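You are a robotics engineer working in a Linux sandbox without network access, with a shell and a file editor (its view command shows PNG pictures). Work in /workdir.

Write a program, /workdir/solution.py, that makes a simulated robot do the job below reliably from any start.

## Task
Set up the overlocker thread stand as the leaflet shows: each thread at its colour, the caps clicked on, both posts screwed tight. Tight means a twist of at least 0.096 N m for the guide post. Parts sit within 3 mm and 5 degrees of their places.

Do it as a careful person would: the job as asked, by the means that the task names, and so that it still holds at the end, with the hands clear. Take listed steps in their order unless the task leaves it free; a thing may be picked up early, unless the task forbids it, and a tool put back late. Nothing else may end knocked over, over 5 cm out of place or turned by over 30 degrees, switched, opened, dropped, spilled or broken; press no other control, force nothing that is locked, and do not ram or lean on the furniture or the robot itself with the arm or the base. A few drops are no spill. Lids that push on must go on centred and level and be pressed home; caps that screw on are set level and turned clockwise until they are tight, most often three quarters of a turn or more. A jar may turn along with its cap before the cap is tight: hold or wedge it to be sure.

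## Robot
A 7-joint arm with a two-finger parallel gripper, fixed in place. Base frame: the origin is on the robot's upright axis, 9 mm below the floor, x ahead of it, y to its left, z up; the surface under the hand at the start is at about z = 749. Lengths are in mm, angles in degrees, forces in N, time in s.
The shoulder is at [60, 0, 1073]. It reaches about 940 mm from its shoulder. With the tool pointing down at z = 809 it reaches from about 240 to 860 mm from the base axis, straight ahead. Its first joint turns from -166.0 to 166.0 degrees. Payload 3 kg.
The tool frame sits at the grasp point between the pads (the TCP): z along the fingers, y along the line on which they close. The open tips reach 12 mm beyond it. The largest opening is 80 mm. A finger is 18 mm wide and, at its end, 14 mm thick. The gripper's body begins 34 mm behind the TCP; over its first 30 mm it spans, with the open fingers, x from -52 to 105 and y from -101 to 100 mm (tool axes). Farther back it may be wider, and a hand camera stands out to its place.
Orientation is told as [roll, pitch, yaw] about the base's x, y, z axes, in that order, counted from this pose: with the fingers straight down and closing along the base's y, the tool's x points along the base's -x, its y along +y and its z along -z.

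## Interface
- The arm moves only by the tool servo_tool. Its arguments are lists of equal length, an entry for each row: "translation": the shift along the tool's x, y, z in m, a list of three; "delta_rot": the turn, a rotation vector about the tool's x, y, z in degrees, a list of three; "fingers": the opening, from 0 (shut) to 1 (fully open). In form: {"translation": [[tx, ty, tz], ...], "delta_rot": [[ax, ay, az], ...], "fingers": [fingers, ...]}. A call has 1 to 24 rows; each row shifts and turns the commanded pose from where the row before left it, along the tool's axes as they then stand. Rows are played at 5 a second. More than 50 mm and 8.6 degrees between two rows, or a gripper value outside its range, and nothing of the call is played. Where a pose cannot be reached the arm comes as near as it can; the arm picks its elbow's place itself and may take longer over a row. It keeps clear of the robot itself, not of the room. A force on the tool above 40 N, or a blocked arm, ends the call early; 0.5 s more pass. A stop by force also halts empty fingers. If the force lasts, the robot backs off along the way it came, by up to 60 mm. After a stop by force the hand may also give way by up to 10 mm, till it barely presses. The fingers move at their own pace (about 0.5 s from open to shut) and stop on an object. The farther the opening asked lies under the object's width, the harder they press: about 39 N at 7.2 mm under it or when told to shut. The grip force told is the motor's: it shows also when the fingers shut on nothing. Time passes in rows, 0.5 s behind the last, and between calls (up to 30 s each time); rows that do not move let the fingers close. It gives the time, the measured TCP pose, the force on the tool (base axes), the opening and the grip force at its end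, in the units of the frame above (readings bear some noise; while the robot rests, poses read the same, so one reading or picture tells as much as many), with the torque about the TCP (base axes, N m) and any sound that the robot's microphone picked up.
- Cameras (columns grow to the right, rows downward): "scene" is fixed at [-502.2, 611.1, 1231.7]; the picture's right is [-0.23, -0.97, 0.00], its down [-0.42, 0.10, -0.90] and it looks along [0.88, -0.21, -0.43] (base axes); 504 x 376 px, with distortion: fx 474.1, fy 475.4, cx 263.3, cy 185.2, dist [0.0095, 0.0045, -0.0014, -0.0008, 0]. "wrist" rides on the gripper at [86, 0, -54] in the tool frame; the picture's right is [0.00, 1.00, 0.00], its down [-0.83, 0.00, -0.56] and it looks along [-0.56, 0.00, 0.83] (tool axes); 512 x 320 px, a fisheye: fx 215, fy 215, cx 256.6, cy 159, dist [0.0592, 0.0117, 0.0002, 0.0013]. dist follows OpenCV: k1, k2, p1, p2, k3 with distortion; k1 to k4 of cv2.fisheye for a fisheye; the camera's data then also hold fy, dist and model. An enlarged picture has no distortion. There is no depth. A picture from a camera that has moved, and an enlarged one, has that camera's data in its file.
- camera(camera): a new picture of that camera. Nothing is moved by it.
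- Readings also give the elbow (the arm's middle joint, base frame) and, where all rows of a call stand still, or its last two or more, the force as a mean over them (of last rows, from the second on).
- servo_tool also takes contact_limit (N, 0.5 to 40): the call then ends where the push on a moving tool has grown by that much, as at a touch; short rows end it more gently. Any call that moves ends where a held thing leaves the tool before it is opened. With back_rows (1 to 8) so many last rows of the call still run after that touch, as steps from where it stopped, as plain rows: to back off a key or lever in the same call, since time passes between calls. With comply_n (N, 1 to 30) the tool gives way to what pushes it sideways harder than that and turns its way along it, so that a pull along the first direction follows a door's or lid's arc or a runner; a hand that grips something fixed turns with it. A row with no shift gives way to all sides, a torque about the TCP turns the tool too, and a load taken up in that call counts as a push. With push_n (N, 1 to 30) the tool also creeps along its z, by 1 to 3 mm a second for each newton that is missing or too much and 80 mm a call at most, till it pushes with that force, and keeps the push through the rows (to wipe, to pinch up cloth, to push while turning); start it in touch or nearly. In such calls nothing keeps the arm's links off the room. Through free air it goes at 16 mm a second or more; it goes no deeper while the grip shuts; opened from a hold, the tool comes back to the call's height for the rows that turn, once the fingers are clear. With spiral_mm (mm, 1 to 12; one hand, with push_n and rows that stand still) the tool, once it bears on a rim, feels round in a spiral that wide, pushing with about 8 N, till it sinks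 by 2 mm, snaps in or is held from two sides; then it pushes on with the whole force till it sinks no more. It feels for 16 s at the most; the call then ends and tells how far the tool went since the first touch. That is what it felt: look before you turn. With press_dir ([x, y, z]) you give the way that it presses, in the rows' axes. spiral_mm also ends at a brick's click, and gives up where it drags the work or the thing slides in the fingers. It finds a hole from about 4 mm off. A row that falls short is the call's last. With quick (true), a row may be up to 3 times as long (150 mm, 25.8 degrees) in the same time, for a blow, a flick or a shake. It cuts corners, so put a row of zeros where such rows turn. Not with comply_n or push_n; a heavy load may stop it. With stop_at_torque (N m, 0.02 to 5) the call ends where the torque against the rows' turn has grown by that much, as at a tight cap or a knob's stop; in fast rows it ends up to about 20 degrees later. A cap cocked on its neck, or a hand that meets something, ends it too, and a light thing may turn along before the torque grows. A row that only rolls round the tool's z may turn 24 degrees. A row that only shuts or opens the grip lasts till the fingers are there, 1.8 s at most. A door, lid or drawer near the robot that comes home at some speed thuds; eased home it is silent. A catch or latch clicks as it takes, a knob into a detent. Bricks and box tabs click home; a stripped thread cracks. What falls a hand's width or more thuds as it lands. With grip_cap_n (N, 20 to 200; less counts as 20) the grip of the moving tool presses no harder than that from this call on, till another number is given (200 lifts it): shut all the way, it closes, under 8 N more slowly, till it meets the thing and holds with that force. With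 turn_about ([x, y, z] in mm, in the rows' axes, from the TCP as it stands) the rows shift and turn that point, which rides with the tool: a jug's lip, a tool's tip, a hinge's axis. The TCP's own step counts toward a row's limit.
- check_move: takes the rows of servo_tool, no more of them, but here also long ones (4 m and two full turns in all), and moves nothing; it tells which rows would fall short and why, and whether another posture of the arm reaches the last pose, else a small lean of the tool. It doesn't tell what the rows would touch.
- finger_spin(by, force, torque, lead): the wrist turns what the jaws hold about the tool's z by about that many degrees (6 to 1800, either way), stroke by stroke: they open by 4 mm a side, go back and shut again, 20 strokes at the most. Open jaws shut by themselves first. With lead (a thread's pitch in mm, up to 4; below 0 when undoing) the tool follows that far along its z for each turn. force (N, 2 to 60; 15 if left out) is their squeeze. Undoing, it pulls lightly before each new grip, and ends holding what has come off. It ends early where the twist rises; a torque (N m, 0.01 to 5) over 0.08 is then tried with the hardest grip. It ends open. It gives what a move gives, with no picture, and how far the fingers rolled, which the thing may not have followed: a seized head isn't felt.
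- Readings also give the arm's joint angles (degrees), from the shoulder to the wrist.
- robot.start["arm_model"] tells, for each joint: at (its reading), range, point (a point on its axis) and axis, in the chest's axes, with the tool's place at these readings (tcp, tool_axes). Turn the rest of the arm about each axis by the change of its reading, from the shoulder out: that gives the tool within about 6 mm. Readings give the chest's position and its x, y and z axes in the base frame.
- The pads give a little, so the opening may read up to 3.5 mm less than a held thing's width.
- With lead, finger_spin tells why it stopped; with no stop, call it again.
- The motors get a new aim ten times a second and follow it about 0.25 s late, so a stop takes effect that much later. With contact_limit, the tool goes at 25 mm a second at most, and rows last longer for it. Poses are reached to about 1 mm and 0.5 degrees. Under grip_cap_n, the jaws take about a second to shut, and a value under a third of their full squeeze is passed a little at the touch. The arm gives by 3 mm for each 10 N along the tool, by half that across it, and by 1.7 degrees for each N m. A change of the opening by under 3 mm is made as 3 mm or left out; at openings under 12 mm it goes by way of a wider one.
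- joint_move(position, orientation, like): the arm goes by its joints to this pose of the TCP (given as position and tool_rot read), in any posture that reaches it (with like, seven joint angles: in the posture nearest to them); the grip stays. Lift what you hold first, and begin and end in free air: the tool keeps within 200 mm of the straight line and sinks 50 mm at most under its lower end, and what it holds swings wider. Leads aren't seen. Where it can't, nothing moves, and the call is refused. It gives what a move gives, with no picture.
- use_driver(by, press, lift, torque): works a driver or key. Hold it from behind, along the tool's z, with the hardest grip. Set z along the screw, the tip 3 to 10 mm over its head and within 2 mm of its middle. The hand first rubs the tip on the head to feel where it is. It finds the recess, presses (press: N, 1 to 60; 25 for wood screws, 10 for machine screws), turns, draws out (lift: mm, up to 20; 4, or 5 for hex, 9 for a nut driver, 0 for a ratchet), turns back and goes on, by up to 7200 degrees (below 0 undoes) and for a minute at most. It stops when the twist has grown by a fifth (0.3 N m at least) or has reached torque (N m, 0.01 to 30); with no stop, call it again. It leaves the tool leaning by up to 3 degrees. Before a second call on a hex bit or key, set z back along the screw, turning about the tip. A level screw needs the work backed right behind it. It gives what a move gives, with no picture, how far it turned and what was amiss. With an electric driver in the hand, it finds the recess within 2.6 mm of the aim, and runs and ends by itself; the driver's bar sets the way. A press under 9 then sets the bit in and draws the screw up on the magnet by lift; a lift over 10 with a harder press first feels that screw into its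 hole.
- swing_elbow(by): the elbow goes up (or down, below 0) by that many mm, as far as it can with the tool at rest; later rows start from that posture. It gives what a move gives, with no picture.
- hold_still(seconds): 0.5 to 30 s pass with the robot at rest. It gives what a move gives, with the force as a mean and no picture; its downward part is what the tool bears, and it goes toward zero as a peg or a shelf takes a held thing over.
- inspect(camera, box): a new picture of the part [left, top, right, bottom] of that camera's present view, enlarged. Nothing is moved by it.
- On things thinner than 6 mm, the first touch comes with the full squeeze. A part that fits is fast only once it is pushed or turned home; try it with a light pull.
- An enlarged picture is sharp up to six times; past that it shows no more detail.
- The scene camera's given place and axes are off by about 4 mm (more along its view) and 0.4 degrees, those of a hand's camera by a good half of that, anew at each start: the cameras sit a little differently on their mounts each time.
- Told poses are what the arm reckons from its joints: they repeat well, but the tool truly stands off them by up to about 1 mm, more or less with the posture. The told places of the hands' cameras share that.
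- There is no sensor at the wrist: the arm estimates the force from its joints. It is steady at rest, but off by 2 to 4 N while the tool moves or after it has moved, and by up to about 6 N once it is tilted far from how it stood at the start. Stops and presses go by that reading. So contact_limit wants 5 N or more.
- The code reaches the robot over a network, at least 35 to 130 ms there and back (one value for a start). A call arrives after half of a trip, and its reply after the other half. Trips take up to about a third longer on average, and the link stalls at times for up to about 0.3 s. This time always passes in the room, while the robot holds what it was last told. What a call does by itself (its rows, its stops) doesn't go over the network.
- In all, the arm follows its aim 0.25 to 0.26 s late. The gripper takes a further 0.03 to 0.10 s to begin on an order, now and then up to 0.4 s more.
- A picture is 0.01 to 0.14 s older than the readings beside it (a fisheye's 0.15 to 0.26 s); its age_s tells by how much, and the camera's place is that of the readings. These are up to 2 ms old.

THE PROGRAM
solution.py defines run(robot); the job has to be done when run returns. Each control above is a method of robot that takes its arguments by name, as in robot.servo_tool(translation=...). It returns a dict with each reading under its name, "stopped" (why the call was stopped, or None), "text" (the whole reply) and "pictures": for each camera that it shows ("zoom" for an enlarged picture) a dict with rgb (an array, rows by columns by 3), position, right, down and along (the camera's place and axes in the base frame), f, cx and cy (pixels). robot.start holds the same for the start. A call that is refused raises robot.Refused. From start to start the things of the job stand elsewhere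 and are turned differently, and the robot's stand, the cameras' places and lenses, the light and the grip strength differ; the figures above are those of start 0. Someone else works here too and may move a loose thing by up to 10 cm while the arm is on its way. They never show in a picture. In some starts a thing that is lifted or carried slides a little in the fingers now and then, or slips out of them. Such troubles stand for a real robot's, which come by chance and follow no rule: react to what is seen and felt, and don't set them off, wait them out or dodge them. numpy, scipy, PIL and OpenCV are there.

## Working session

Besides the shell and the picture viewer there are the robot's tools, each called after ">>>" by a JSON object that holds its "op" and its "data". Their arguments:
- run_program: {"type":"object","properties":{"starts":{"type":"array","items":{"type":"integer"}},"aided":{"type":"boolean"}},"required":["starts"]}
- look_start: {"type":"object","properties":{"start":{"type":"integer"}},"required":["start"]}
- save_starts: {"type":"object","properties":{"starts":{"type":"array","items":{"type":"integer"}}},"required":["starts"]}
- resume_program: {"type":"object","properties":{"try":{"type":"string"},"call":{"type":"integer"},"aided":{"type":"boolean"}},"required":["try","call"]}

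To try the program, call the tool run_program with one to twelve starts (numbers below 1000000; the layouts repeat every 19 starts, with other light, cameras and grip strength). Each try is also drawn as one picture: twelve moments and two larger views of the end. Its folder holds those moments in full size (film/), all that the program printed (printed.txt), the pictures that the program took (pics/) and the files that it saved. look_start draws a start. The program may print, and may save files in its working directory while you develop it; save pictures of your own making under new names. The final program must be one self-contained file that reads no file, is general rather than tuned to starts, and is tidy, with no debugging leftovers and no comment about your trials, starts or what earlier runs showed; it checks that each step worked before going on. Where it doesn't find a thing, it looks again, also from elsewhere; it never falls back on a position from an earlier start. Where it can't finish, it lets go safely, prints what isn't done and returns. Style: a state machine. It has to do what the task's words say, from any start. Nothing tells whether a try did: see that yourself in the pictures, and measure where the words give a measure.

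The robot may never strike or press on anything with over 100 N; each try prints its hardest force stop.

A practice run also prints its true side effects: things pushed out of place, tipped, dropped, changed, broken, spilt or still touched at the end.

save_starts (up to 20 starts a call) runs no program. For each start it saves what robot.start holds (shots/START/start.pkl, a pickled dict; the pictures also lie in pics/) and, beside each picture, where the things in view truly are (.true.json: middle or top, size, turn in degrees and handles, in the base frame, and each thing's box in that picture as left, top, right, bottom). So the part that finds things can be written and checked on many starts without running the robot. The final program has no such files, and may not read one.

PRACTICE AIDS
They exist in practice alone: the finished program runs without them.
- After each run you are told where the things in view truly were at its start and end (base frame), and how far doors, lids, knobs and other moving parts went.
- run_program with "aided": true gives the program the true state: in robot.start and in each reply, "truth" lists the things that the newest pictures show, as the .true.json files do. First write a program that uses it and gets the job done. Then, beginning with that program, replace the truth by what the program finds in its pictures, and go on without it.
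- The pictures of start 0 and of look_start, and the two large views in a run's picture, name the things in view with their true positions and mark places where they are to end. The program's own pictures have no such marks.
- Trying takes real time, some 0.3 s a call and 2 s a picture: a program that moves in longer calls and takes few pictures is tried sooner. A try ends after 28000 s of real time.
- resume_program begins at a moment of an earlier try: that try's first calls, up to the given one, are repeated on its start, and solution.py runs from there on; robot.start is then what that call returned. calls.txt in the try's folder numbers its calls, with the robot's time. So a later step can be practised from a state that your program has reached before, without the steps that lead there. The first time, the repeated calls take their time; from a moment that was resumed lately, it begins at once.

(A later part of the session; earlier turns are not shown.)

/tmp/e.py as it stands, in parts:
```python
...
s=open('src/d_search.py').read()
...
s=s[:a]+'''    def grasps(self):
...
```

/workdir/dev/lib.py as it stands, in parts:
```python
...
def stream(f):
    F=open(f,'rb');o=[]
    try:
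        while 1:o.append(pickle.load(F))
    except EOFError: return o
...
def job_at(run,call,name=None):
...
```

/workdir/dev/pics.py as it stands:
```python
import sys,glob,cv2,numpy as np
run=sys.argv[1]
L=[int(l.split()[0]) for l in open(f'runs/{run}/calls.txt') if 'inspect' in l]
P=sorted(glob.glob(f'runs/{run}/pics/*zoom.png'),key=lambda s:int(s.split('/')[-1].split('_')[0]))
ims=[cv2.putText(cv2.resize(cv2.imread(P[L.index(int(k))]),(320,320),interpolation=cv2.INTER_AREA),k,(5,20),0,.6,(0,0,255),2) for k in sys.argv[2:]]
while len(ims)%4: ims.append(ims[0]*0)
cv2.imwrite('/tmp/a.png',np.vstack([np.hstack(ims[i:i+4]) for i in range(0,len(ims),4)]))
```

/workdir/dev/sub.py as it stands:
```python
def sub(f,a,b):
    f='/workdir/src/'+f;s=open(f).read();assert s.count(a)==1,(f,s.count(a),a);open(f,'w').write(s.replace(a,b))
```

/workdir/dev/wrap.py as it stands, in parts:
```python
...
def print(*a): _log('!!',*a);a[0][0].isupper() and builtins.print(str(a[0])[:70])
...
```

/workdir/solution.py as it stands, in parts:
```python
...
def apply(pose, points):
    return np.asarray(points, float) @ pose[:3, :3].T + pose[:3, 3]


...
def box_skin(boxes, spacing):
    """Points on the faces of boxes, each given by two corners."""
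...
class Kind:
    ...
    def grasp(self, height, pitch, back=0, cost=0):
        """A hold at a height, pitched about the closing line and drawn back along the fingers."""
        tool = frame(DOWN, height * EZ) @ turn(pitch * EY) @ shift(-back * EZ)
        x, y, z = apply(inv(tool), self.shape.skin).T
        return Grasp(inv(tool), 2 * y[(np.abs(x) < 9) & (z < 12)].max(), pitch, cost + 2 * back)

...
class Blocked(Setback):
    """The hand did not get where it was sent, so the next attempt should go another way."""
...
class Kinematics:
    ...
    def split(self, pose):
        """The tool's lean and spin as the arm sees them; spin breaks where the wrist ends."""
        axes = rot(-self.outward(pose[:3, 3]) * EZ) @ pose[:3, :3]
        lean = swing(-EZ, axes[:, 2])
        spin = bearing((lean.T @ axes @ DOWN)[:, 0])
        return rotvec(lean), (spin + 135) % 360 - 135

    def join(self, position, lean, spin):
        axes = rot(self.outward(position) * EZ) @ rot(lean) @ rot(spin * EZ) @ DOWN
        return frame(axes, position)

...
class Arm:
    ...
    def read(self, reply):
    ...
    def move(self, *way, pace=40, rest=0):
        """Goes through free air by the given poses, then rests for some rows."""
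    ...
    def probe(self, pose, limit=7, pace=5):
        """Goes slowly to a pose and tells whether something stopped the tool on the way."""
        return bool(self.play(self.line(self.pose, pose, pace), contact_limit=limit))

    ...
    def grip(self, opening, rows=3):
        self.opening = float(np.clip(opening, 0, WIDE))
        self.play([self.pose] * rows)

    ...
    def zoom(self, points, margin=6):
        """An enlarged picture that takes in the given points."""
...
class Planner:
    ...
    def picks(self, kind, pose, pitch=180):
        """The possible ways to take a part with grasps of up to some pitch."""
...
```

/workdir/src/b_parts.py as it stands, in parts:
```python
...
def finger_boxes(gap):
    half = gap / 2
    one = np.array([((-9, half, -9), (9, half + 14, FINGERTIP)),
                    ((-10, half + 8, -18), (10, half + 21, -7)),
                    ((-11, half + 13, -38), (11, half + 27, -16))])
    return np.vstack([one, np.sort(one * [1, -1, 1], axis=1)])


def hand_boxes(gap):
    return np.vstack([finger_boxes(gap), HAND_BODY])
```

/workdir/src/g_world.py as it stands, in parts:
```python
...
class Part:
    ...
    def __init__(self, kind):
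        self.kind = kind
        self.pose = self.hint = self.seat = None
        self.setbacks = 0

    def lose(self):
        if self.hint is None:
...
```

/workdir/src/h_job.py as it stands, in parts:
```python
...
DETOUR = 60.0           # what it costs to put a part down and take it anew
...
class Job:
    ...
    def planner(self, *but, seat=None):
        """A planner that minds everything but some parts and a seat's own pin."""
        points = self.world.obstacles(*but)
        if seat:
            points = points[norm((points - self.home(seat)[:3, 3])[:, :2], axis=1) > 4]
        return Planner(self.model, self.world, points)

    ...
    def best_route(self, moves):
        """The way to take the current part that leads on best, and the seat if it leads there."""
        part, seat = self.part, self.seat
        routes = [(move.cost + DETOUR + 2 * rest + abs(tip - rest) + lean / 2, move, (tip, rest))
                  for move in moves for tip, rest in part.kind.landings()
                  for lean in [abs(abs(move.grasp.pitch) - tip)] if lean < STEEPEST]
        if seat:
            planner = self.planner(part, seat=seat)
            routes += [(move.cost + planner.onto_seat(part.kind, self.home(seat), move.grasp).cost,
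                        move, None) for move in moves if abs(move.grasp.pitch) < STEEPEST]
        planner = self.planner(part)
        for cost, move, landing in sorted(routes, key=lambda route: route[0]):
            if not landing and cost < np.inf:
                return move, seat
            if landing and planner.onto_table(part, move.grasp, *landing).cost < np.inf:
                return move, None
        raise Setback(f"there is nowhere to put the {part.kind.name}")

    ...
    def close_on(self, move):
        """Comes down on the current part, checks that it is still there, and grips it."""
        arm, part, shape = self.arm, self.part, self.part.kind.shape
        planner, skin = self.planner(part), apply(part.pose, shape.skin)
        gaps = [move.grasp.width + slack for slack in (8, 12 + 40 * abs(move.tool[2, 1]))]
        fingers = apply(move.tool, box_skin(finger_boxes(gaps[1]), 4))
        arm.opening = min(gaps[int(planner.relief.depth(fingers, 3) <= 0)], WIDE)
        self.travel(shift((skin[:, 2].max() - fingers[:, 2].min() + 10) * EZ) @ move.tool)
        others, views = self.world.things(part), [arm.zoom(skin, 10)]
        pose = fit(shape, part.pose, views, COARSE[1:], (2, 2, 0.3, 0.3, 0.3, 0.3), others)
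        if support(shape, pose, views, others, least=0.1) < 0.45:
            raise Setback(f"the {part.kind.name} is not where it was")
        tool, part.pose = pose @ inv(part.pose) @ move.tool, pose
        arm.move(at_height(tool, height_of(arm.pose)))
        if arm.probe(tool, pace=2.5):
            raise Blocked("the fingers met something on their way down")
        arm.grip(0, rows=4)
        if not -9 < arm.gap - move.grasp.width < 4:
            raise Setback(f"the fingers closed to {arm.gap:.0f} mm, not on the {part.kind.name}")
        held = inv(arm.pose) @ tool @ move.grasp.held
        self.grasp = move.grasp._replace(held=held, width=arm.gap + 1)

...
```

>>> {"op": "run_program", "data": {"starts": [305,307,309,310,314,315,318,319,321,323]}}

```text
start 305: the program ran to its end; ended at 1575 s after 871 calls; force stops 0; side effects: none; picture: runs/042_start305/film.png
truly, at the start (base frame, mm): thread stand foot middle [346.0, 393.0, 808.0], turned 92.0 degrees; grey centring cone middle [582.0, 199.0, 767.0], turned -49.0 degrees; overlocker cone middle [150.0, 689.0, 796.0], turned -40.0 degrees; grey centring cone middle [682.0, 306.0, 767.0], turned -156.0 degrees; overlocker cone middle [134.0, 592.0, 796.0], turned -40.0 degrees; grey centring cone middle [663.0, 165.0, 767.0], turned -21.0 degrees; overlocker cone middle [225.0, 574.0, 796.0], turned -154.0 degrees; grey centring cone middle [719.0, 221.0, 767.0], turned -133.0 degrees; overlocker cone middle [-11.0, 731.0, 766.0], turned 28.0 degrees; thread guide bar middle [533.0, 149.0, 762.0], turned -42.0 degrees; white spindle cap middle [-47.0, 540.0, 752.0], turned -117.0 degrees; white spindle cap middle [54.0, 584.0, 758.0], turned 133.0 degrees; white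 spindle cap middle [123.0, 499.0, 758.0], turned -1.0 degrees; white spindle cap middle [100.0, 421.0, 752.0], turned -77.0 degrees; guide post middle [622.0, 322.0, 845.0], turned -42.0 degrees; guide post middle [696.0, 255.0, 845.0], turned -42.0 degrees
truly, at the end (base frame, mm): thread stand foot middle [346.0, 393.0, 808.0], turned 92.0 degrees; overlocker cone middle [355.0, 294.0, 808.0], turned -65.0 degrees; overlocker cone middle [352.0, 360.0, 808.0], turned -9.0 degrees; overlocker cone middle [350.0, 425.0, 808.0], turned 33.0 degrees; overlocker cone middle [348.0, 492.0, 808.0], turned -133.0 degrees; thread guide bar middle [324.0, 393.0, 946.0], turned 92.0 degrees; white spindle cap middle [347.0, 492.0, 867.0], turned -27.0 degrees; white spindle cap middle [352.0, 360.0, 867.0], turned -86.0 degrees; white spindle cap middle [354.0, 294.0, 867.0], turned 97.0 degrees; white spindle cap middle [350.0, 426.0, 867.0], turned -90.0 degrees; guide post middle [302.0, 325.0, 857.0], turned 76.0 degrees; guide post middle [297.0, 457.0, 857.0], turned 78.0 degrees; parts board middle [120.0, 611.0, 752.0], turned -40.0 degrees
pick: the fingers met something on their way down
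pick: the cap is not where it was
pick: the fingers met something on their way down
pick: the fingers met something on their way down
pick: the fingers met something on their way down
The thread stand is set up.

start 307: the program ran to its end; ended at 1629 s after 905 calls; force stops 0; side effects: none; picture: runs/042_start307/film.png
truly, at the start (base frame, mm): thread stand foot middle [480.0, 330.0, 813.0], turned 53.0 degrees; grey centring cone middle [632.0, 255.0, 772.0], turned 115.0 degrees; overlocker cone middle [211.0, 783.0, 773.0], turned 31.0 degrees; grey centring cone middle [661.0, 181.0, 772.0], turned -108.0 degrees; overlocker cone middle [313.0, 529.0, 802.0], turned 28.0 degrees; grey centring cone middle [812.0, 104.0, 769.0], turned 20.0 degrees; overlocker cone middle [359.0, 643.0, 802.0], turned 33.0 degrees; grey centring cone middle [740.0, 223.0, 772.0], turned 88.0 degrees; overlocker cone middle [146.0, 716.0, 772.0], turned 47.0 degrees; thread guide bar middle [597.0, 67.0, 768.0], turned -42.0 degrees; white spindle cap middle [69.0, 590.0, 758.0], turned 26.0 degrees; white spindle cap middle [252.0, 605.0, 764.0], turned -96.0 degrees; white spindle cap middle [273.0, 448.0, 764.0], turned -65.0 degrees; white spindle cap middle [335.0, 459.0, 762.0], turned 121.0 degrees; guide post middle [684.0, 240.0, 850.0], turned -42.0 degrees; guide post middle [759.0, 173.0, 850.0], turned -42.0 degrees
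truly, at the end (base frame, mm): thread stand foot middle [479.0, 330.0, 813.0], turned 53.0 degrees; overlocker cone middle [424.0, 248.0, 814.0], turned 86.0 degrees; overlocker cone middle [463.0, 300.0, 814.0], turned 18.0 degrees; overlocker cone middle [504.0, 353.0, 814.0], turned -178.0 degrees; overlocker cone middle [541.0, 407.0, 814.0], turned 121.0 degrees; thread guide bar middle [462.0, 343.0, 952.0], turned 53.0 degrees; white spindle cap middle [543.0, 407.0, 872.0], turned 56.0 degrees; white spindle cap middle [463.0, 301.0, 872.0], turned -74.0 degrees; white spindle cap middle [424.0, 248.0, 872.0], turned -31.0 degrees; white spindle cap middle [503.0, 354.0, 872.0], turned -3.0 degrees; guide post middle [403.0, 305.0, 862.0], turned -31.0 degrees; guide post middle [482.0, 411.0, 862.0], turned 179.0 degrees; parts board middle [664.0, 143.0, 759.0], turned -42.0 degrees; leaflet middle [704.0, 563.0, 881.0], turned -48.0 degrees
pick: the fingers met something on their way down
The thread stand is set up.

start 309: the program ran to its end; ended at 1553 s after 876 calls; force stops 0; side effects: none; picture: runs/042_start309/film.png
truly, at the start (base frame, mm): thread stand foot middle [480.0, 292.0, 800.0], turned 9.0 degrees; grey centring cone middle [722.0, 117.0, 759.0], turned 169.0 degrees; overlocker cone middle [356.0, 425.0, 788.0], turned -118.0 degrees; grey centring cone middle [726.0, -23.0, 759.0], turned 168.0 degrees; overlocker cone middle [333.0, 501.0, 788.0], turned -59.0 degrees; grey centring cone middle [642.0, 198.0, 759.0], turned 28.0 degrees; overlocker cone middle [128.0, 623.0, 758.0], turned 38.0 degrees; grey centring cone middle [774.0, 11.0, 759.0], turned -175.0 degrees; overlocker cone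 middle [280.0, 709.0, 759.0], turned 26.0 degrees; thread guide bar middle [541.0, 6.0, 754.0], turned -60.0 degrees; white spindle cap middle [255.0, 552.0, 750.0], turned -155.0 degrees; white spindle cap middle [208.0, 497.0, 750.0], turned -149.0 degrees; white spindle cap middle [249.0, 431.0, 750.0], turned -162.0 degrees; white spindle cap middle [293.0, 402.0, 750.0], turned -59.0 degrees; guide post middle [679.0, 142.0, 837.0], turned -60.0 degrees; guide post middle [728.0, 55.0, 837.0], turned -60.0 degrees
truly, at the end (base frame, mm): thread stand foot middle [480.0, 293.0, 800.0], turned 9.0 degrees; overlocker cone middle [382.0, 272.0, 800.0], turned -95.0 degrees; overlocker cone middle [449.0, 282.0, 800.0], turned -158.0 degrees; overlocker cone middle [513.0, 293.0, 800.0], turned -24.0 degrees; overlocker cone middle [578.0, 304.0, 800.0], turned 148.0 degrees; thread guide bar middle [478.0, 314.0, 938.0], turned 9.0 degrees; white spindle cap middle [449.0, 283.0, 859.0], turned 85.0 degrees; white spindle cap middle [383.0, 272.0, 859.0], turned 86.0 degrees; white spindle cap middle [514.0, 293.0, 859.0], turned -31.0 degrees; white spindle cap middle [579.0, 304.0, 859.0], turned -96.0 degrees; guide post middle [408.0, 328.0, 849.0], turned -22.0 degrees; guide post middle [538.0, 349.0, 849.0], turned 23.0 degrees; leaflet middle [752.0, 465.0, 867.0], turned -51.0 degrees; parts board middle [629.0, 56.0, 746.0], turned -60.0 degrees
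pick: the centring cone is not where it was
The thread stand is set up.

start 310: the program ran to its end; ended at 1414 s after 809 calls; force stops 0; side effects: none; picture: runs/042_start310/film.png
truly, at the start (base frame, mm): thread stand foot middle [645.0, -99.0, 810.0], turned 142.0 degrees; grey centring cone middle [641.0, -561.0, 766.0], turned 48.0 degrees; overlocker cone middle [876.0, 323.0, 768.0], turned 146.0 degrees; grey centring cone middle [679.0, -325.0, 769.0], turned 160.0 degrees; overlocker cone middle [669.0, 135.0, 798.0], turned 166.0 degrees; grey centring cone middle [601.0, -279.0, 765.0], turned 35.0 degrees; overlocker cone middle [734.0, 68.0, 798.0], turned -82.0 degrees; grey centring cone middle [588.0, -343.0, 769.0], turned 106.0 degrees; overlocker cone middle [815.0, 144.0, 798.0], turned -89.0 degrees; thread guide bar middle [503.0, -399.0, 764.0], turned -101.0 degrees; white spindle cap middle [759.0, 239.0, 760.0], turned 178.0 degrees; white spindle cap middle [638.0, 229.0, 760.0], turned -107.0 degrees; white spindle cap middle [621.0, 173.0, 760.0], turned -107.0 degrees; white spindle cap middle [586.0, 120.0, 760.0], turned -94.0 degrees; guide post middle [696.0, -386.0, 847.0], turned -101.0 degrees; guide post middle [677.0, -484.0, 847.0], turned -101.0 degrees
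truly, at the end (base frame, mm): thread stand foot middle [645.0, -99.0, 810.0], turned 142.0 degrees; overlocker cone middle [725.0, -156.0, 810.0], turned -67.0 degrees; overlocker cone middle [673.0, -115.0, 810.0], turned 158.0 degrees; overlocker cone middle [621.0, -74.0, 810.0], turned -66.0 degrees; overlocker cone middle [570.0, -33.0, 810.0], turned 122.0 degrees; thread guide bar middle [631.0, -117.0, 948.0], turned 142.0 degrees; white spindle cap middle [674.0, -116.0, 869.0], turned -24.0 degrees; white spindle cap middle [570.0, -34.0, 869.0], turned -133.0 degrees; white spindle cap middle [622.0, -75.0, 869.0], turned 42.0 degrees; white spindle cap middle [726.0, -157.0, 869.0], turned 72.0 degrees; guide post middle [668.0, -176.0, 859.0], turned -82.0 degrees; guide post middle [565.0, -94.0, 859.0], turned -102.0 degrees; parts board middle [715.0, 175.0, 754.0], turned -107.0 degrees
The thread stand is set up.

start 314: the program ran to its end; ended at 1686 s after 938 calls; force stops 0; side effects: none; picture: runs/042_start314/film.png
truly, at the start (base frame, mm): thread stand foot middle [527.0, 288.0, 799.0], turned 28.0 degrees; grey centring cone middle [721.0, 104.0, 758.0], turned -67.0 degrees; overlocker cone middle [574.0, 568.0, 788.0], turned -79.0 degrees; grey centring cone middle [607.0, -72.0, 758.0], turned 74.0 degrees; overlocker cone middle [540.0, 720.0, 758.0], turned 22.0 degrees; grey centring cone middle [698.0, -110.0, 758.0], turned -7.0 degrees; overlocker cone middle [594.0, 470.0, 788.0], turned -79.0 degrees; grey centring cone middle [665.0, 90.0, 758.0], turned 22.0 degrees; overlocker cone middle [480.0, 724.0, 758.0], turned -173.0 degrees; thread guide bar middle [523.0, -48.0, 754.0],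 turned -81.0 degrees; white spindle cap middle [367.0, 586.0, 750.0], turned 110.0 degrees; white spindle cap middle [395.0, 526.0, 750.0], turned -100.0 degrees; white spindle cap middle [435.0, 486.0, 750.0], turned -87.0 degrees; white spindle cap middle [500.0, 458.0, 750.0], turned -137.0 degrees; guide post middle [699.0, 33.0, 836.0], turned -81.0 degrees; guide post middle [716.0, -66.0, 836.0], turned -81.0 degrees
truly, at the end (base frame, mm): thread stand foot middle [527.0, 288.0, 799.0], turned 28.0 degrees; overlocker cone middle [441.0, 236.0, 800.0], turned -147.0 degrees; overlocker cone middle [499.0, 268.0, 800.0], turned 23.0 degrees; overlocker cone middle [559.0, 299.0, 800.0], turned -101.0 degrees; overlocker cone middle [618.0, 330.0, 800.0], turned -102.0 degrees; thread guide bar middle [517.0, 307.0, 938.0], turned 29.0 degrees; white spindle cap middle [558.0, 299.0, 858.0], turned 79.0 degrees; white spindle cap middle [442.0, 236.0, 858.0], turned 138.0 degrees; white spindle cap middle [500.0, 268.0, 858.0], turned -59.0 degrees; white spindle cap middle [616.0, 331.0, 858.0], turned -80.0 degrees; guide post middle [563.0, 360.0, 848.0], turned 130.0 degrees; guide post middle [447.0, 297.0, 848.0], turned -79.0 degrees; parts board middle [501.0, 526.0, 743.0], turned -79.0 degrees
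pick: the fingers met something on their way down
The thread stand is set up.

start 315: the program ran to its end; ended at 1565 s after 879 calls; force stops 2, the hardest at 40 N; side effects: none; picture: runs/042_start315/film.png
truly, at the start (base frame, mm): thread stand foot middle [328.0, 488.0, 797.0], turned 72.0 degrees; grey centring cone middle [467.0, 394.0, 754.0], turned 132.0 degrees; overlocker cone middle [90.0, 570.0, 785.0], turned -128.0 degrees; grey centring cone middle [512.0, 442.0, 753.0], turned -159.0 degrees; overlocker cone middle [191.0, 593.0, 785.0], turned 143.0 degrees; grey centring cone middle [537.0, 292.0, 756.0], turned -73.0 degrees; overlocker cone middle [254.0, 669.0, 785.0], turned 34.0 degrees; grey centring cone middle [633.0, 194.0, 753.0], turned 132.0 degrees; overlocker cone middle [50.0, 758.0, 785.0], turned 119.0 degrees; thread guide bar middle [465.0, 218.0, 751.0], turned -47.0 degrees; white spindle cap middle [-17.0, 712.0, 745.0], turned 117.0 degrees; white spindle cap middle [26.0, 607.0, 747.0], turned -39.0 degrees; white spindle cap middle [4.0, 540.0, 741.0], turned 120.0 degrees; white spindle cap middle [150.0, 647.0, 747.0], turned -136.0 degrees; guide post middle [568.0, 382.0, 834.0], turned -47.0 degrees; guide post middle [637.0, 309.0, 834.0], turned -47.0 degrees
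truly, at the end (base frame, mm): thread stand foot middle [328.0, 488.0, 797.0], turned 72.0 degrees; overlocker cone middle [301.0, 392.0, 797.0], turned -163.0 degrees; overlocker cone middle [321.0, 455.0, 797.0], turned 3.0 degrees; overlocker cone middle [343.0, 518.0, 797.0], turned -59.0 degrees; overlocker cone middle [362.0, 581.0, 797.0], turned 20.0 degrees; thread guide bar middle [307.0, 494.0, 935.0], turned 71.0 degrees; white spindle cap middle [301.0, 393.0, 856.0], turned 179.0 degrees; white spindle cap middle [343.0, 518.0, 856.0], turned 98.0 degrees; white spindle cap middle [364.0, 581.0, 856.0], turned -101.0 degrees; white spindle cap middle [322.0, 456.0, 856.0], turned 145.0 degrees; guide post middle [263.0, 440.0, 846.0], turned 0.0 degrees; guide post middle [305.0, 566.0, 846.0], turned -19.0 degrees; parts board middle [106.0, 658.0, 741.0], turned -39.0 degrees; leaflet middle [499.0, 741.0, 864.0], turned -33.0 degrees
pick: the fingers met something on their way down
pick: the fingers met something on their way down
pick: the fingers met something on their way down
pick: the fingers met something on their way down
pick: the fingers met something on their way down
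pick: the fingers met something on their way down
pick: the fingers met something on their way down
The thread stand is set up.

start 318: the program ran to its end; ended at 1446 s after 799 calls; force stops 0; side effects: none; picture: runs/042_start318/film.png
truly, at the start (base frame, mm): thread stand foot middle [663.0, 241.0, 809.0], turned -80.0 degrees; grey centring cone middle [674.0, 6.0, 768.0], turned -171.0 degrees; overlocker cone middle [572.0, 559.0, 798.0], turned -75.0 degrees; grey centring cone middle [659.0, -101.0, 768.0], turned 118.0 degrees; overlocker cone middle [515.0, 426.0, 798.0], turned -53.0 degrees; grey centring cone middle [747.0, -152.0, 768.0], turned 82.0 degrees; overlocker cone middle [625.0, 434.0, 798.0], turned 65.0 degrees; grey centring cone middle [653.0, -198.0, 765.0], turned -25.0 degrees; overlocker cone middle [538.0, 629.0, 798.0], turned -96.0 degrees; thread guide bar middle [551.0, -85.0, 764.0], turned -75.0 degrees; white spindle cap middle [458.0, 632.0, 758.0], turned 77.0 degrees; white spindle cap middle [394.0, 573.0, 760.0], turned 113.0 degrees; white spindle cap middle [457.0, 489.0, 760.0], turned -75.0 degrees; white spindle cap middle [407.0, 397.0, 760.0], turned 73.0 degrees; guide post middle [720.0, 11.0, 846.0], turned -75.0 degrees; guide post middle [745.0, -86.0, 846.0], turned -75.0 degrees
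truly, at the end (base frame, mm): thread stand foot middle [663.0, 241.0, 809.0], turned -80.0 degrees; overlocker cone middle [641.0, 337.0, 810.0], turned -111.0 degrees; overlocker cone middle [652.0, 271.0, 810.0], turned -38.0 degrees; overlocker cone middle [663.0, 206.0, 810.0], turned 9.0 degrees; overlocker cone middle [675.0, 141.0, 810.0], turned 152.0 degrees; thread guide bar middle [685.0, 245.0, 948.0], turned -80.0 degrees; white spindle cap middle [664.0, 207.0, 868.0], turned -178.0 degrees; white spindle cap middle [652.0, 272.0, 868.0], turned -87.0 degrees; white spindle cap middle [675.0, 142.0, 868.0], turned 24.0 degrees; white spindle cap middle [641.0, 337.0, 868.0], turned -73.0 degrees; guide post middle [697.0, 314.0, 858.0], turned -88.0 degrees; guide post middle [720.0, 183.0, 858.0], turned 59.0 degrees; leaflet middle [883.0, 340.0, 877.0], turned -89.0 degrees; parts board middle [650.0, -59.0, 755.0], turned -75.0 degrees
pick: the fingers met something on their way down
The thread stand is set up.

start 319: the program ran to its end; ended at 1431 s after 797 calls; force stops 0; side effects: none; picture: runs/042_start319/film.png
truly, at the start (base frame, mm): thread stand foot middle [487.0, 503.0, 814.0], turned -53.0 degrees; grey centring cone middle [841.0, 260.0, 772.0], turned -13.0 degrees; overlocker cone middle [291.0, 566.0, 803.0], turned 48.0 degrees; grey centring cone middle [635.0, 367.0, 773.0], turned -151.0 degrees; overlocker cone middle [241.0, 623.0, 803.0], turned -39.0 degrees; grey centring cone middle [739.0, 283.0, 773.0], turned 109.0 degrees; overlocker cone middle [333.0, 658.0, 803.0], turned -39.0 degrees; grey centring cone middle [799.0, 193.0, 770.0], turned -36.0 degrees; overlocker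 cone middle [48.0, 729.0, 774.0], turned -131.0 degrees; thread guide bar middle [622.0, 192.0, 769.0], turned -39.0 degrees; white spindle cap middle [96.0, 678.0, 764.0], turned 137.0 degrees; white spindle cap middle [198.0, 673.0, 765.0], turned -15.0 degrees; white spindle cap middle [183.0, 521.0, 765.0], turned 178.0 degrees; white spindle cap middle [238.0, 516.0, 765.0], turned -39.0 degrees; guide post middle [701.0, 369.0, 851.0], turned -39.0 degrees; guide post middle [779.0, 306.0, 851.0], turned -39.0 degrees
truly, at the end (base frame, mm): thread stand foot middle [487.0, 503.0, 814.0], turned -53.0 degrees; overlocker cone middle [423.0, 578.0, 815.0], turned 125.0 degrees; overlocker cone middle [464.0, 526.0, 815.0], turned 92.0 degrees; overlocker cone middle [502.0, 472.0, 815.0], turned -57.0 degrees; overlocker cone middle [542.0, 422.0, 815.0], turned -179.0 degrees; thread guide bar middle [505.0, 516.0, 953.0], turned -53.0 degrees; white spindle cap middle [463.0, 526.0, 873.0], turned 47.0 degrees; white spindle cap middle [424.0, 579.0, 873.0], turned -163.0 degrees; white spindle cap middle [542.0, 421.0, 873.0], turned 83.0 degrees; white spindle cap middle [503.0, 473.0, 873.0], turned -51.0 degrees; guide post middle [484.0, 583.0, 864.0], turned 159.0 degrees; guide post middle [563.0, 478.0, 864.0], turned 16.0 degrees; leaflet middle [730.0, 616.0, 882.0], turned -47.0 degrees; parts board middle [686.0, 271.0, 760.0], turned -39.0 degrees
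The thread stand is set up.

start 321: the program ran to its end; ended at 1534 s after 838 calls; force stops 0; side effects: none; picture: runs/042_start321/film.png
truly, at the start (base frame, mm): thread stand foot middle [460.0, 383.0, 812.0], turned 92.0 degrees; grey centring cone middle [688.0, 130.0, 771.0], turned 122.0 degrees; overlocker cone middle [356.0, 710.0, 801.0], turned -52.0 degrees; grey centring cone middle [861.0, 121.0, 765.0], turned -54.0 degrees; overlocker cone middle [396.0, 589.0, 801.0], turned -28.0 degrees; grey centring cone middle [734.0, 81.0, 771.0], turned 143.0 degrees; overlocker cone middle [314.0, 766.0, 801.0], turned 32.0 degrees; grey centring cone middle [715.0, 198.0, 771.0], turned -97.0 degrees; overlocker cone middle [190.0, 785.0, 771.0], turned 46.0 degrees; thread guide bar middle [595.0, 112.0, 767.0], turned -52.0 degrees; white spindle cap middle [158.0, 688.0, 760.0], turned -162.0 degrees; white spindle cap middle [195.0, 608.0, 763.0], turned 36.0 degrees; white spindle cap middle [258.0, 560.0, 763.0], turned -52.0 degrees; white spindle cap middle [280.0, 513.0, 763.0], turned 152.0 degrees; guide post middle [712.0, 267.0, 849.0], turned -52.0 degrees; guide post middle [773.0, 188.0, 849.0], turned -52.0 degrees
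truly, at the end (base frame, mm): thread stand foot middle [460.0, 383.0, 812.0], turned 92.0 degrees; overlocker cone middle [468.0, 283.0, 813.0], turned -98.0 degrees; overlocker cone middle [466.0, 349.0, 813.0], turned 9.0 degrees; overlocker cone middle [463.0, 416.0, 813.0], turned 35.0 degrees; overlocker cone middle [461.0, 481.0, 813.0], turned -139.0 degrees; thread guide bar middle [439.0, 382.0, 951.0], turned 92.0 degrees; white spindle cap middle [468.0, 284.0, 871.0], turned 66.0 degrees; white spindle cap middle [466.0, 350.0, 871.0], turned 138.0 degrees; white spindle cap middle [464.0, 416.0, 871.0], turned 40.0 degrees; white spindle cap middle [461.0, 482.0, 871.0], turned -38.0 degrees; guide post middle [412.0, 447.0, 861.0], turned 82.0 degrees; guide post middle [416.0, 315.0, 861.0], turned 18.0 degrees; leaflet middle [738.0, 621.0, 880.0], turned -45.0 degrees; parts board middle [676.0, 175.0, 758.0], turned -52.0 degrees
The thread stand is set up.

start 323: the program ran to its end; ended at 1373 s after 783 calls; force stops 0; side effects: none; picture: runs/042_start323/film.png
truly, at the start (base frame, mm): thread stand foot middle [347.0, 439.0, 801.0], turned 59.0 degrees; grey centring cone middle [591.0, 183.0, 760.0], turned -163.0 degrees; overlocker cone middle [148.0, 758.0, 790.0], turned -178.0 degrees; grey centring cone middle [604.0, 339.0, 757.0], turned -129.0 degrees; overlocker cone middle [230.0, 703.0, 790.0], turned 110.0 degrees; grey centring cone middle [694.0, 81.0, 760.0], turned -68.0 degrees; overlocker cone middle [272.0, 623.0, 790.0], turned -41.0 degrees; grey centring cone middle [536.0, 305.0, 754.0], turned 41.0 degrees; overlocker cone middle [136.0, 611.0, 790.0], turned 135.0 degrees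; thread guide bar middle [565.0, 107.0, 756.0], turned -43.0 degrees; white spindle cap middle [25.0, 614.0, 752.0], turned 125.0 degrees; white spindle cap middle [72.0, 540.0, 752.0], turned 34.0 degrees; white spindle cap middle [110.0, 499.0, 752.0], turned -176.0 degrees; white spindle cap middle [215.0, 546.0, 752.0], turned -12.0 degrees; guide post middle [658.0, 277.0, 838.0], turned -43.0 degrees; guide post middle [731.0, 208.0, 838.0], turned -43.0 degrees
truly, at the end (base frame, mm): thread stand foot middle [346.0, 439.0, 801.0], turned 59.0 degrees; overlocker cone middle [301.0, 350.0, 802.0], turned -149.0 degrees; overlocker cone middle [334.0, 407.0, 802.0], turned 120.0 degrees; overlocker cone middle [367.0, 465.0, 802.0], turned -159.0 degrees; overlocker cone middle [401.0, 521.0, 802.0], turned 51.0 degrees; thread guide bar middle [328.0, 450.0, 940.0], turned 59.0 degrees; white spindle cap middle [334.0, 408.0, 860.0], turned 80.0 degrees; white spindle cap middle [300.0, 351.0, 860.0], turned 159.0 degrees; white spindle cap middle [401.0, 521.0, 860.0], turned 149.0 degrees; white spindle cap middle [368.0, 465.0, 860.0], turned 33.0 degrees; guide post middle [273.0, 406.0, 850.0], turned -165.0 degrees; guide post middle [341.0, 519.0, 850.0], turned -29.0 degrees; leaflet middle [585.0, 660.0, 869.0], turned -43.0 degrees
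pick: the centring cone is not where it was
The thread stand is set up.
```

```bash
cd /workdir && cmp solution.py runs/042_start323/solution.py && python3 - <<'EOF'
import glob,cv2,numpy as np
def zooms(r): return sorted(glob.glob(f'{r}/pics/*zoom.png'),key=lambda s:int(s.split('/')[-1].split('_')[0]))
ims=[]
for r in sorted(glob.glob('runs/042_*')):
    ims.append(cv2.putText(cv2.resize(cv2.imread(zooms(r)[-2]),(380,380),interpolation=cv2.INTER_AREA),r[-3:],(5,20),0,.7,(0,0,255),2))
cv2.imwrite('/tmp/b.png',np.vstack([np.hstack(ims[:5]),np.hstack(ims[5:])]))
r='runs/042_start315';L=[l.split() for l in open(r+'/calls.txt')];T=[float(l[1]) for l in L]
K=[]
for i,l in enumerate(L[:-8]):
    d=np.diff(T[i:i+6])
    if l[3]=='inspect' and L[i-1][3]!='inspect' and L[i+1][3]!='inspect' and d[0]<1.1 and d[2]<1.4 and d[4]>2.5: K.append(l[0])
print(*K);open('/tmp/k','w').write(' '.join(K))
EOF
python3 dev/pics.py 042_start315 $(cat /tmp/k)
```

```text
376 564 580 596 612 628 645
```

View /tmp/b.png

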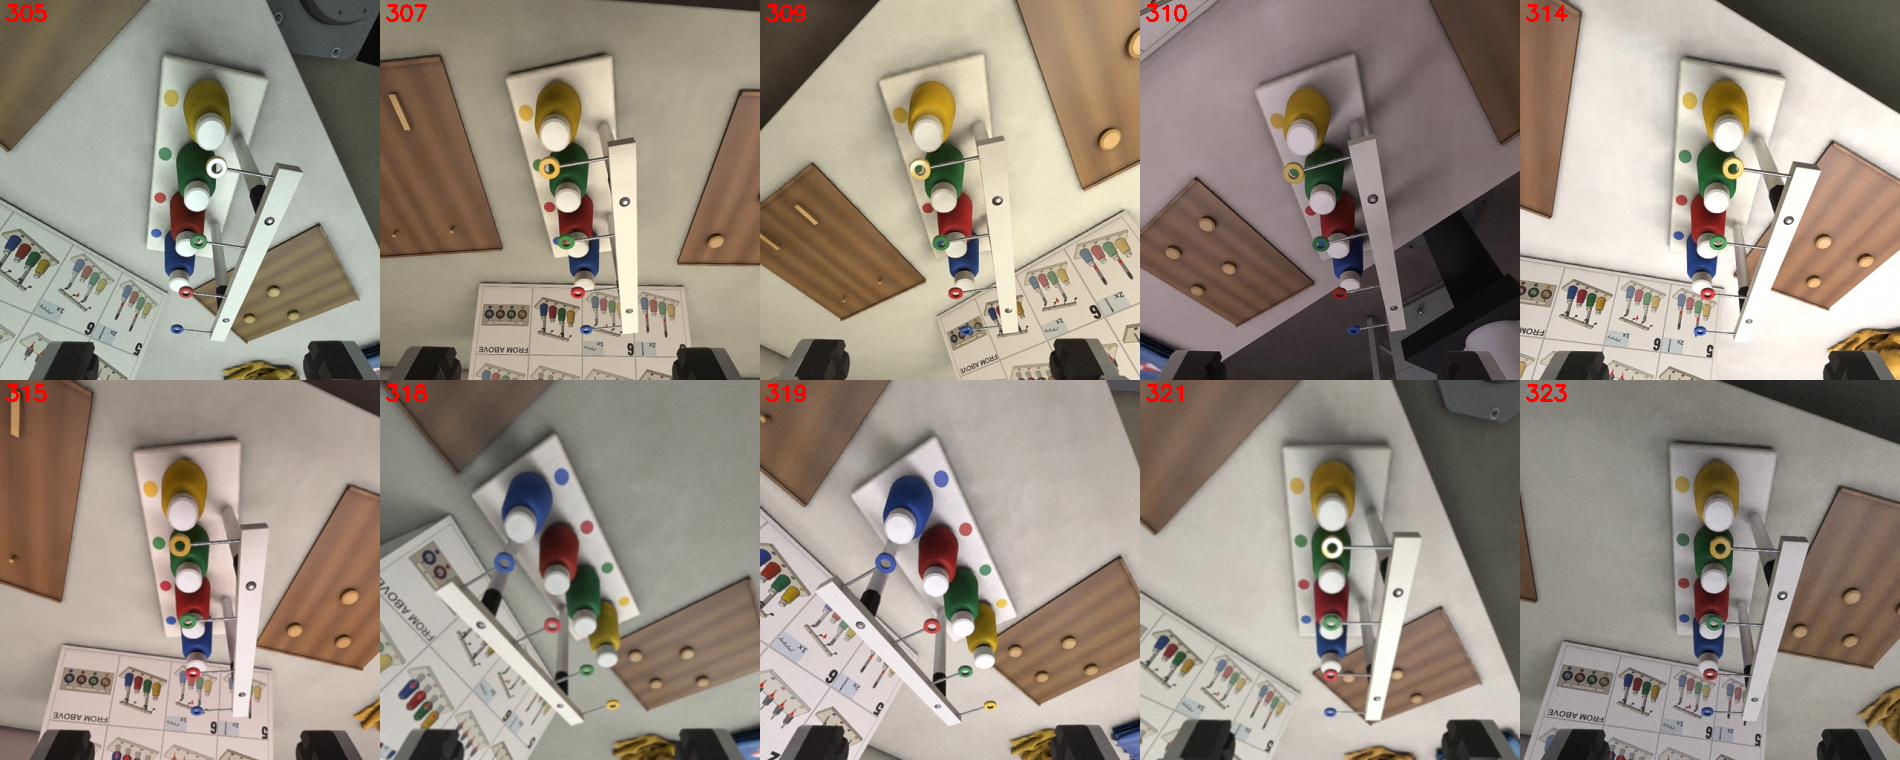

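View /tmp/a.png

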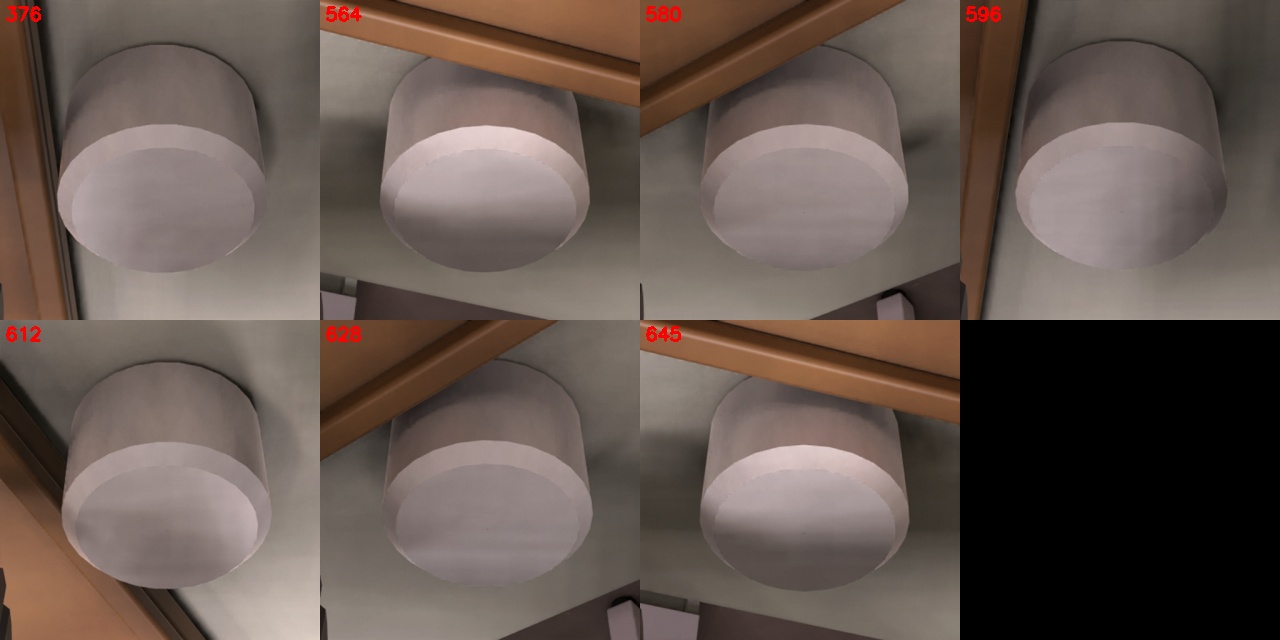

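```bash
cd /workdir && cat > /tmp/ed.py <<'EOF'
exec(open('dev/sub.py').read())
sub('b_parts.py', '''def hand_boxes(gap):
''', '''def fingertip_height(tool, gap):
    return apply(tool, box_skin(finger_boxes(gap), 50))[:, 2].min()


def hand_boxes(gap):
''')
sub('g_world.py', '''        self.pose = self.hint = self.seat = None
        self.setbacks = 0
''', '''        self.pose = self.hint = self.seat = None
        self.snag = -np.inf     # the height at which the fingertips met something beside it
        self.setbacks = 0
''')
sub('h_job.py', '''        if arm.probe(tool, pace=2.5):
            raise Blocked("the fingers met something on their way down")
        arm.grip(0, rows=4)
''', '''        if arm.probe(tool, pace=2.5):
            part.snag = fingertip_height(arm.pose, arm.gap)
            raise Blocked("the fingers met something on their way down")
        part.snag = -np.inf
        arm.grip(0, rows=4)
''')
sub('h_job.py', '''        part, seat = self.part, self.seat
        routes = [(move.cost + DETOUR''', '''        part, seat = self.part, self.seat
        low = [fingertip_height(move.tool, move.grasp.width) < part.snag for move in moves]
        moves = [move._replace(cost=move.cost + 25 * snags) for move, snags in zip(moves, low)]
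        routes = [(move.cost + DETOUR''')
EOF
python3 /tmp/ed.py; cat > /tmp/t.py <<'EOF'
exec(open('dev/lib.py').read())
run='041_start201'
for n,d in stream(f'runs/{run}/states.pkl'):
    if n=='pick' and d['seat'] in (0,1,2,3,8,9,10,11):
        j=job_at(run,d['call'],'pick');o=[]
        for s in (-np.inf,j.world.table+9.8):
            j.part.snag=s;m,seat=j.best_route(j.planner(j.part).picks(j.part.kind,j.part.pose))
            o.append((m.grasp.pitch,round(float(fingertip_height(m.tool,m.grasp.width)-j.world.table),1),bool(seat)))
        print(j.part.kind.name,o)
EOF
python3 /tmp/t.py && sh dev/build.sh && python3 -c "import solution" && cp solution.py dev/clean_043.py && awk 'length>100' solution.py | wc -l
```

```text
centring cone [(0, 20.8, True), (0, 20.8, True)]
centring cone [(0, 16.0, True), (0, 16.0, True)]
centring cone [(0, 16.2, True), (0, 16.2, True)]
centring cone [(0, 13.1, True), (0, 13.1, True)]
cap [(0, 11.2, True), (0, 11.2, True)]
cap [(0, 5.2, True), (0, 11.2, True)]
cap [(-15, 8.4, True), (-15, 14.4, True)]
cap [(0, 11.4, True), (0, 11.4, True)]
0
```

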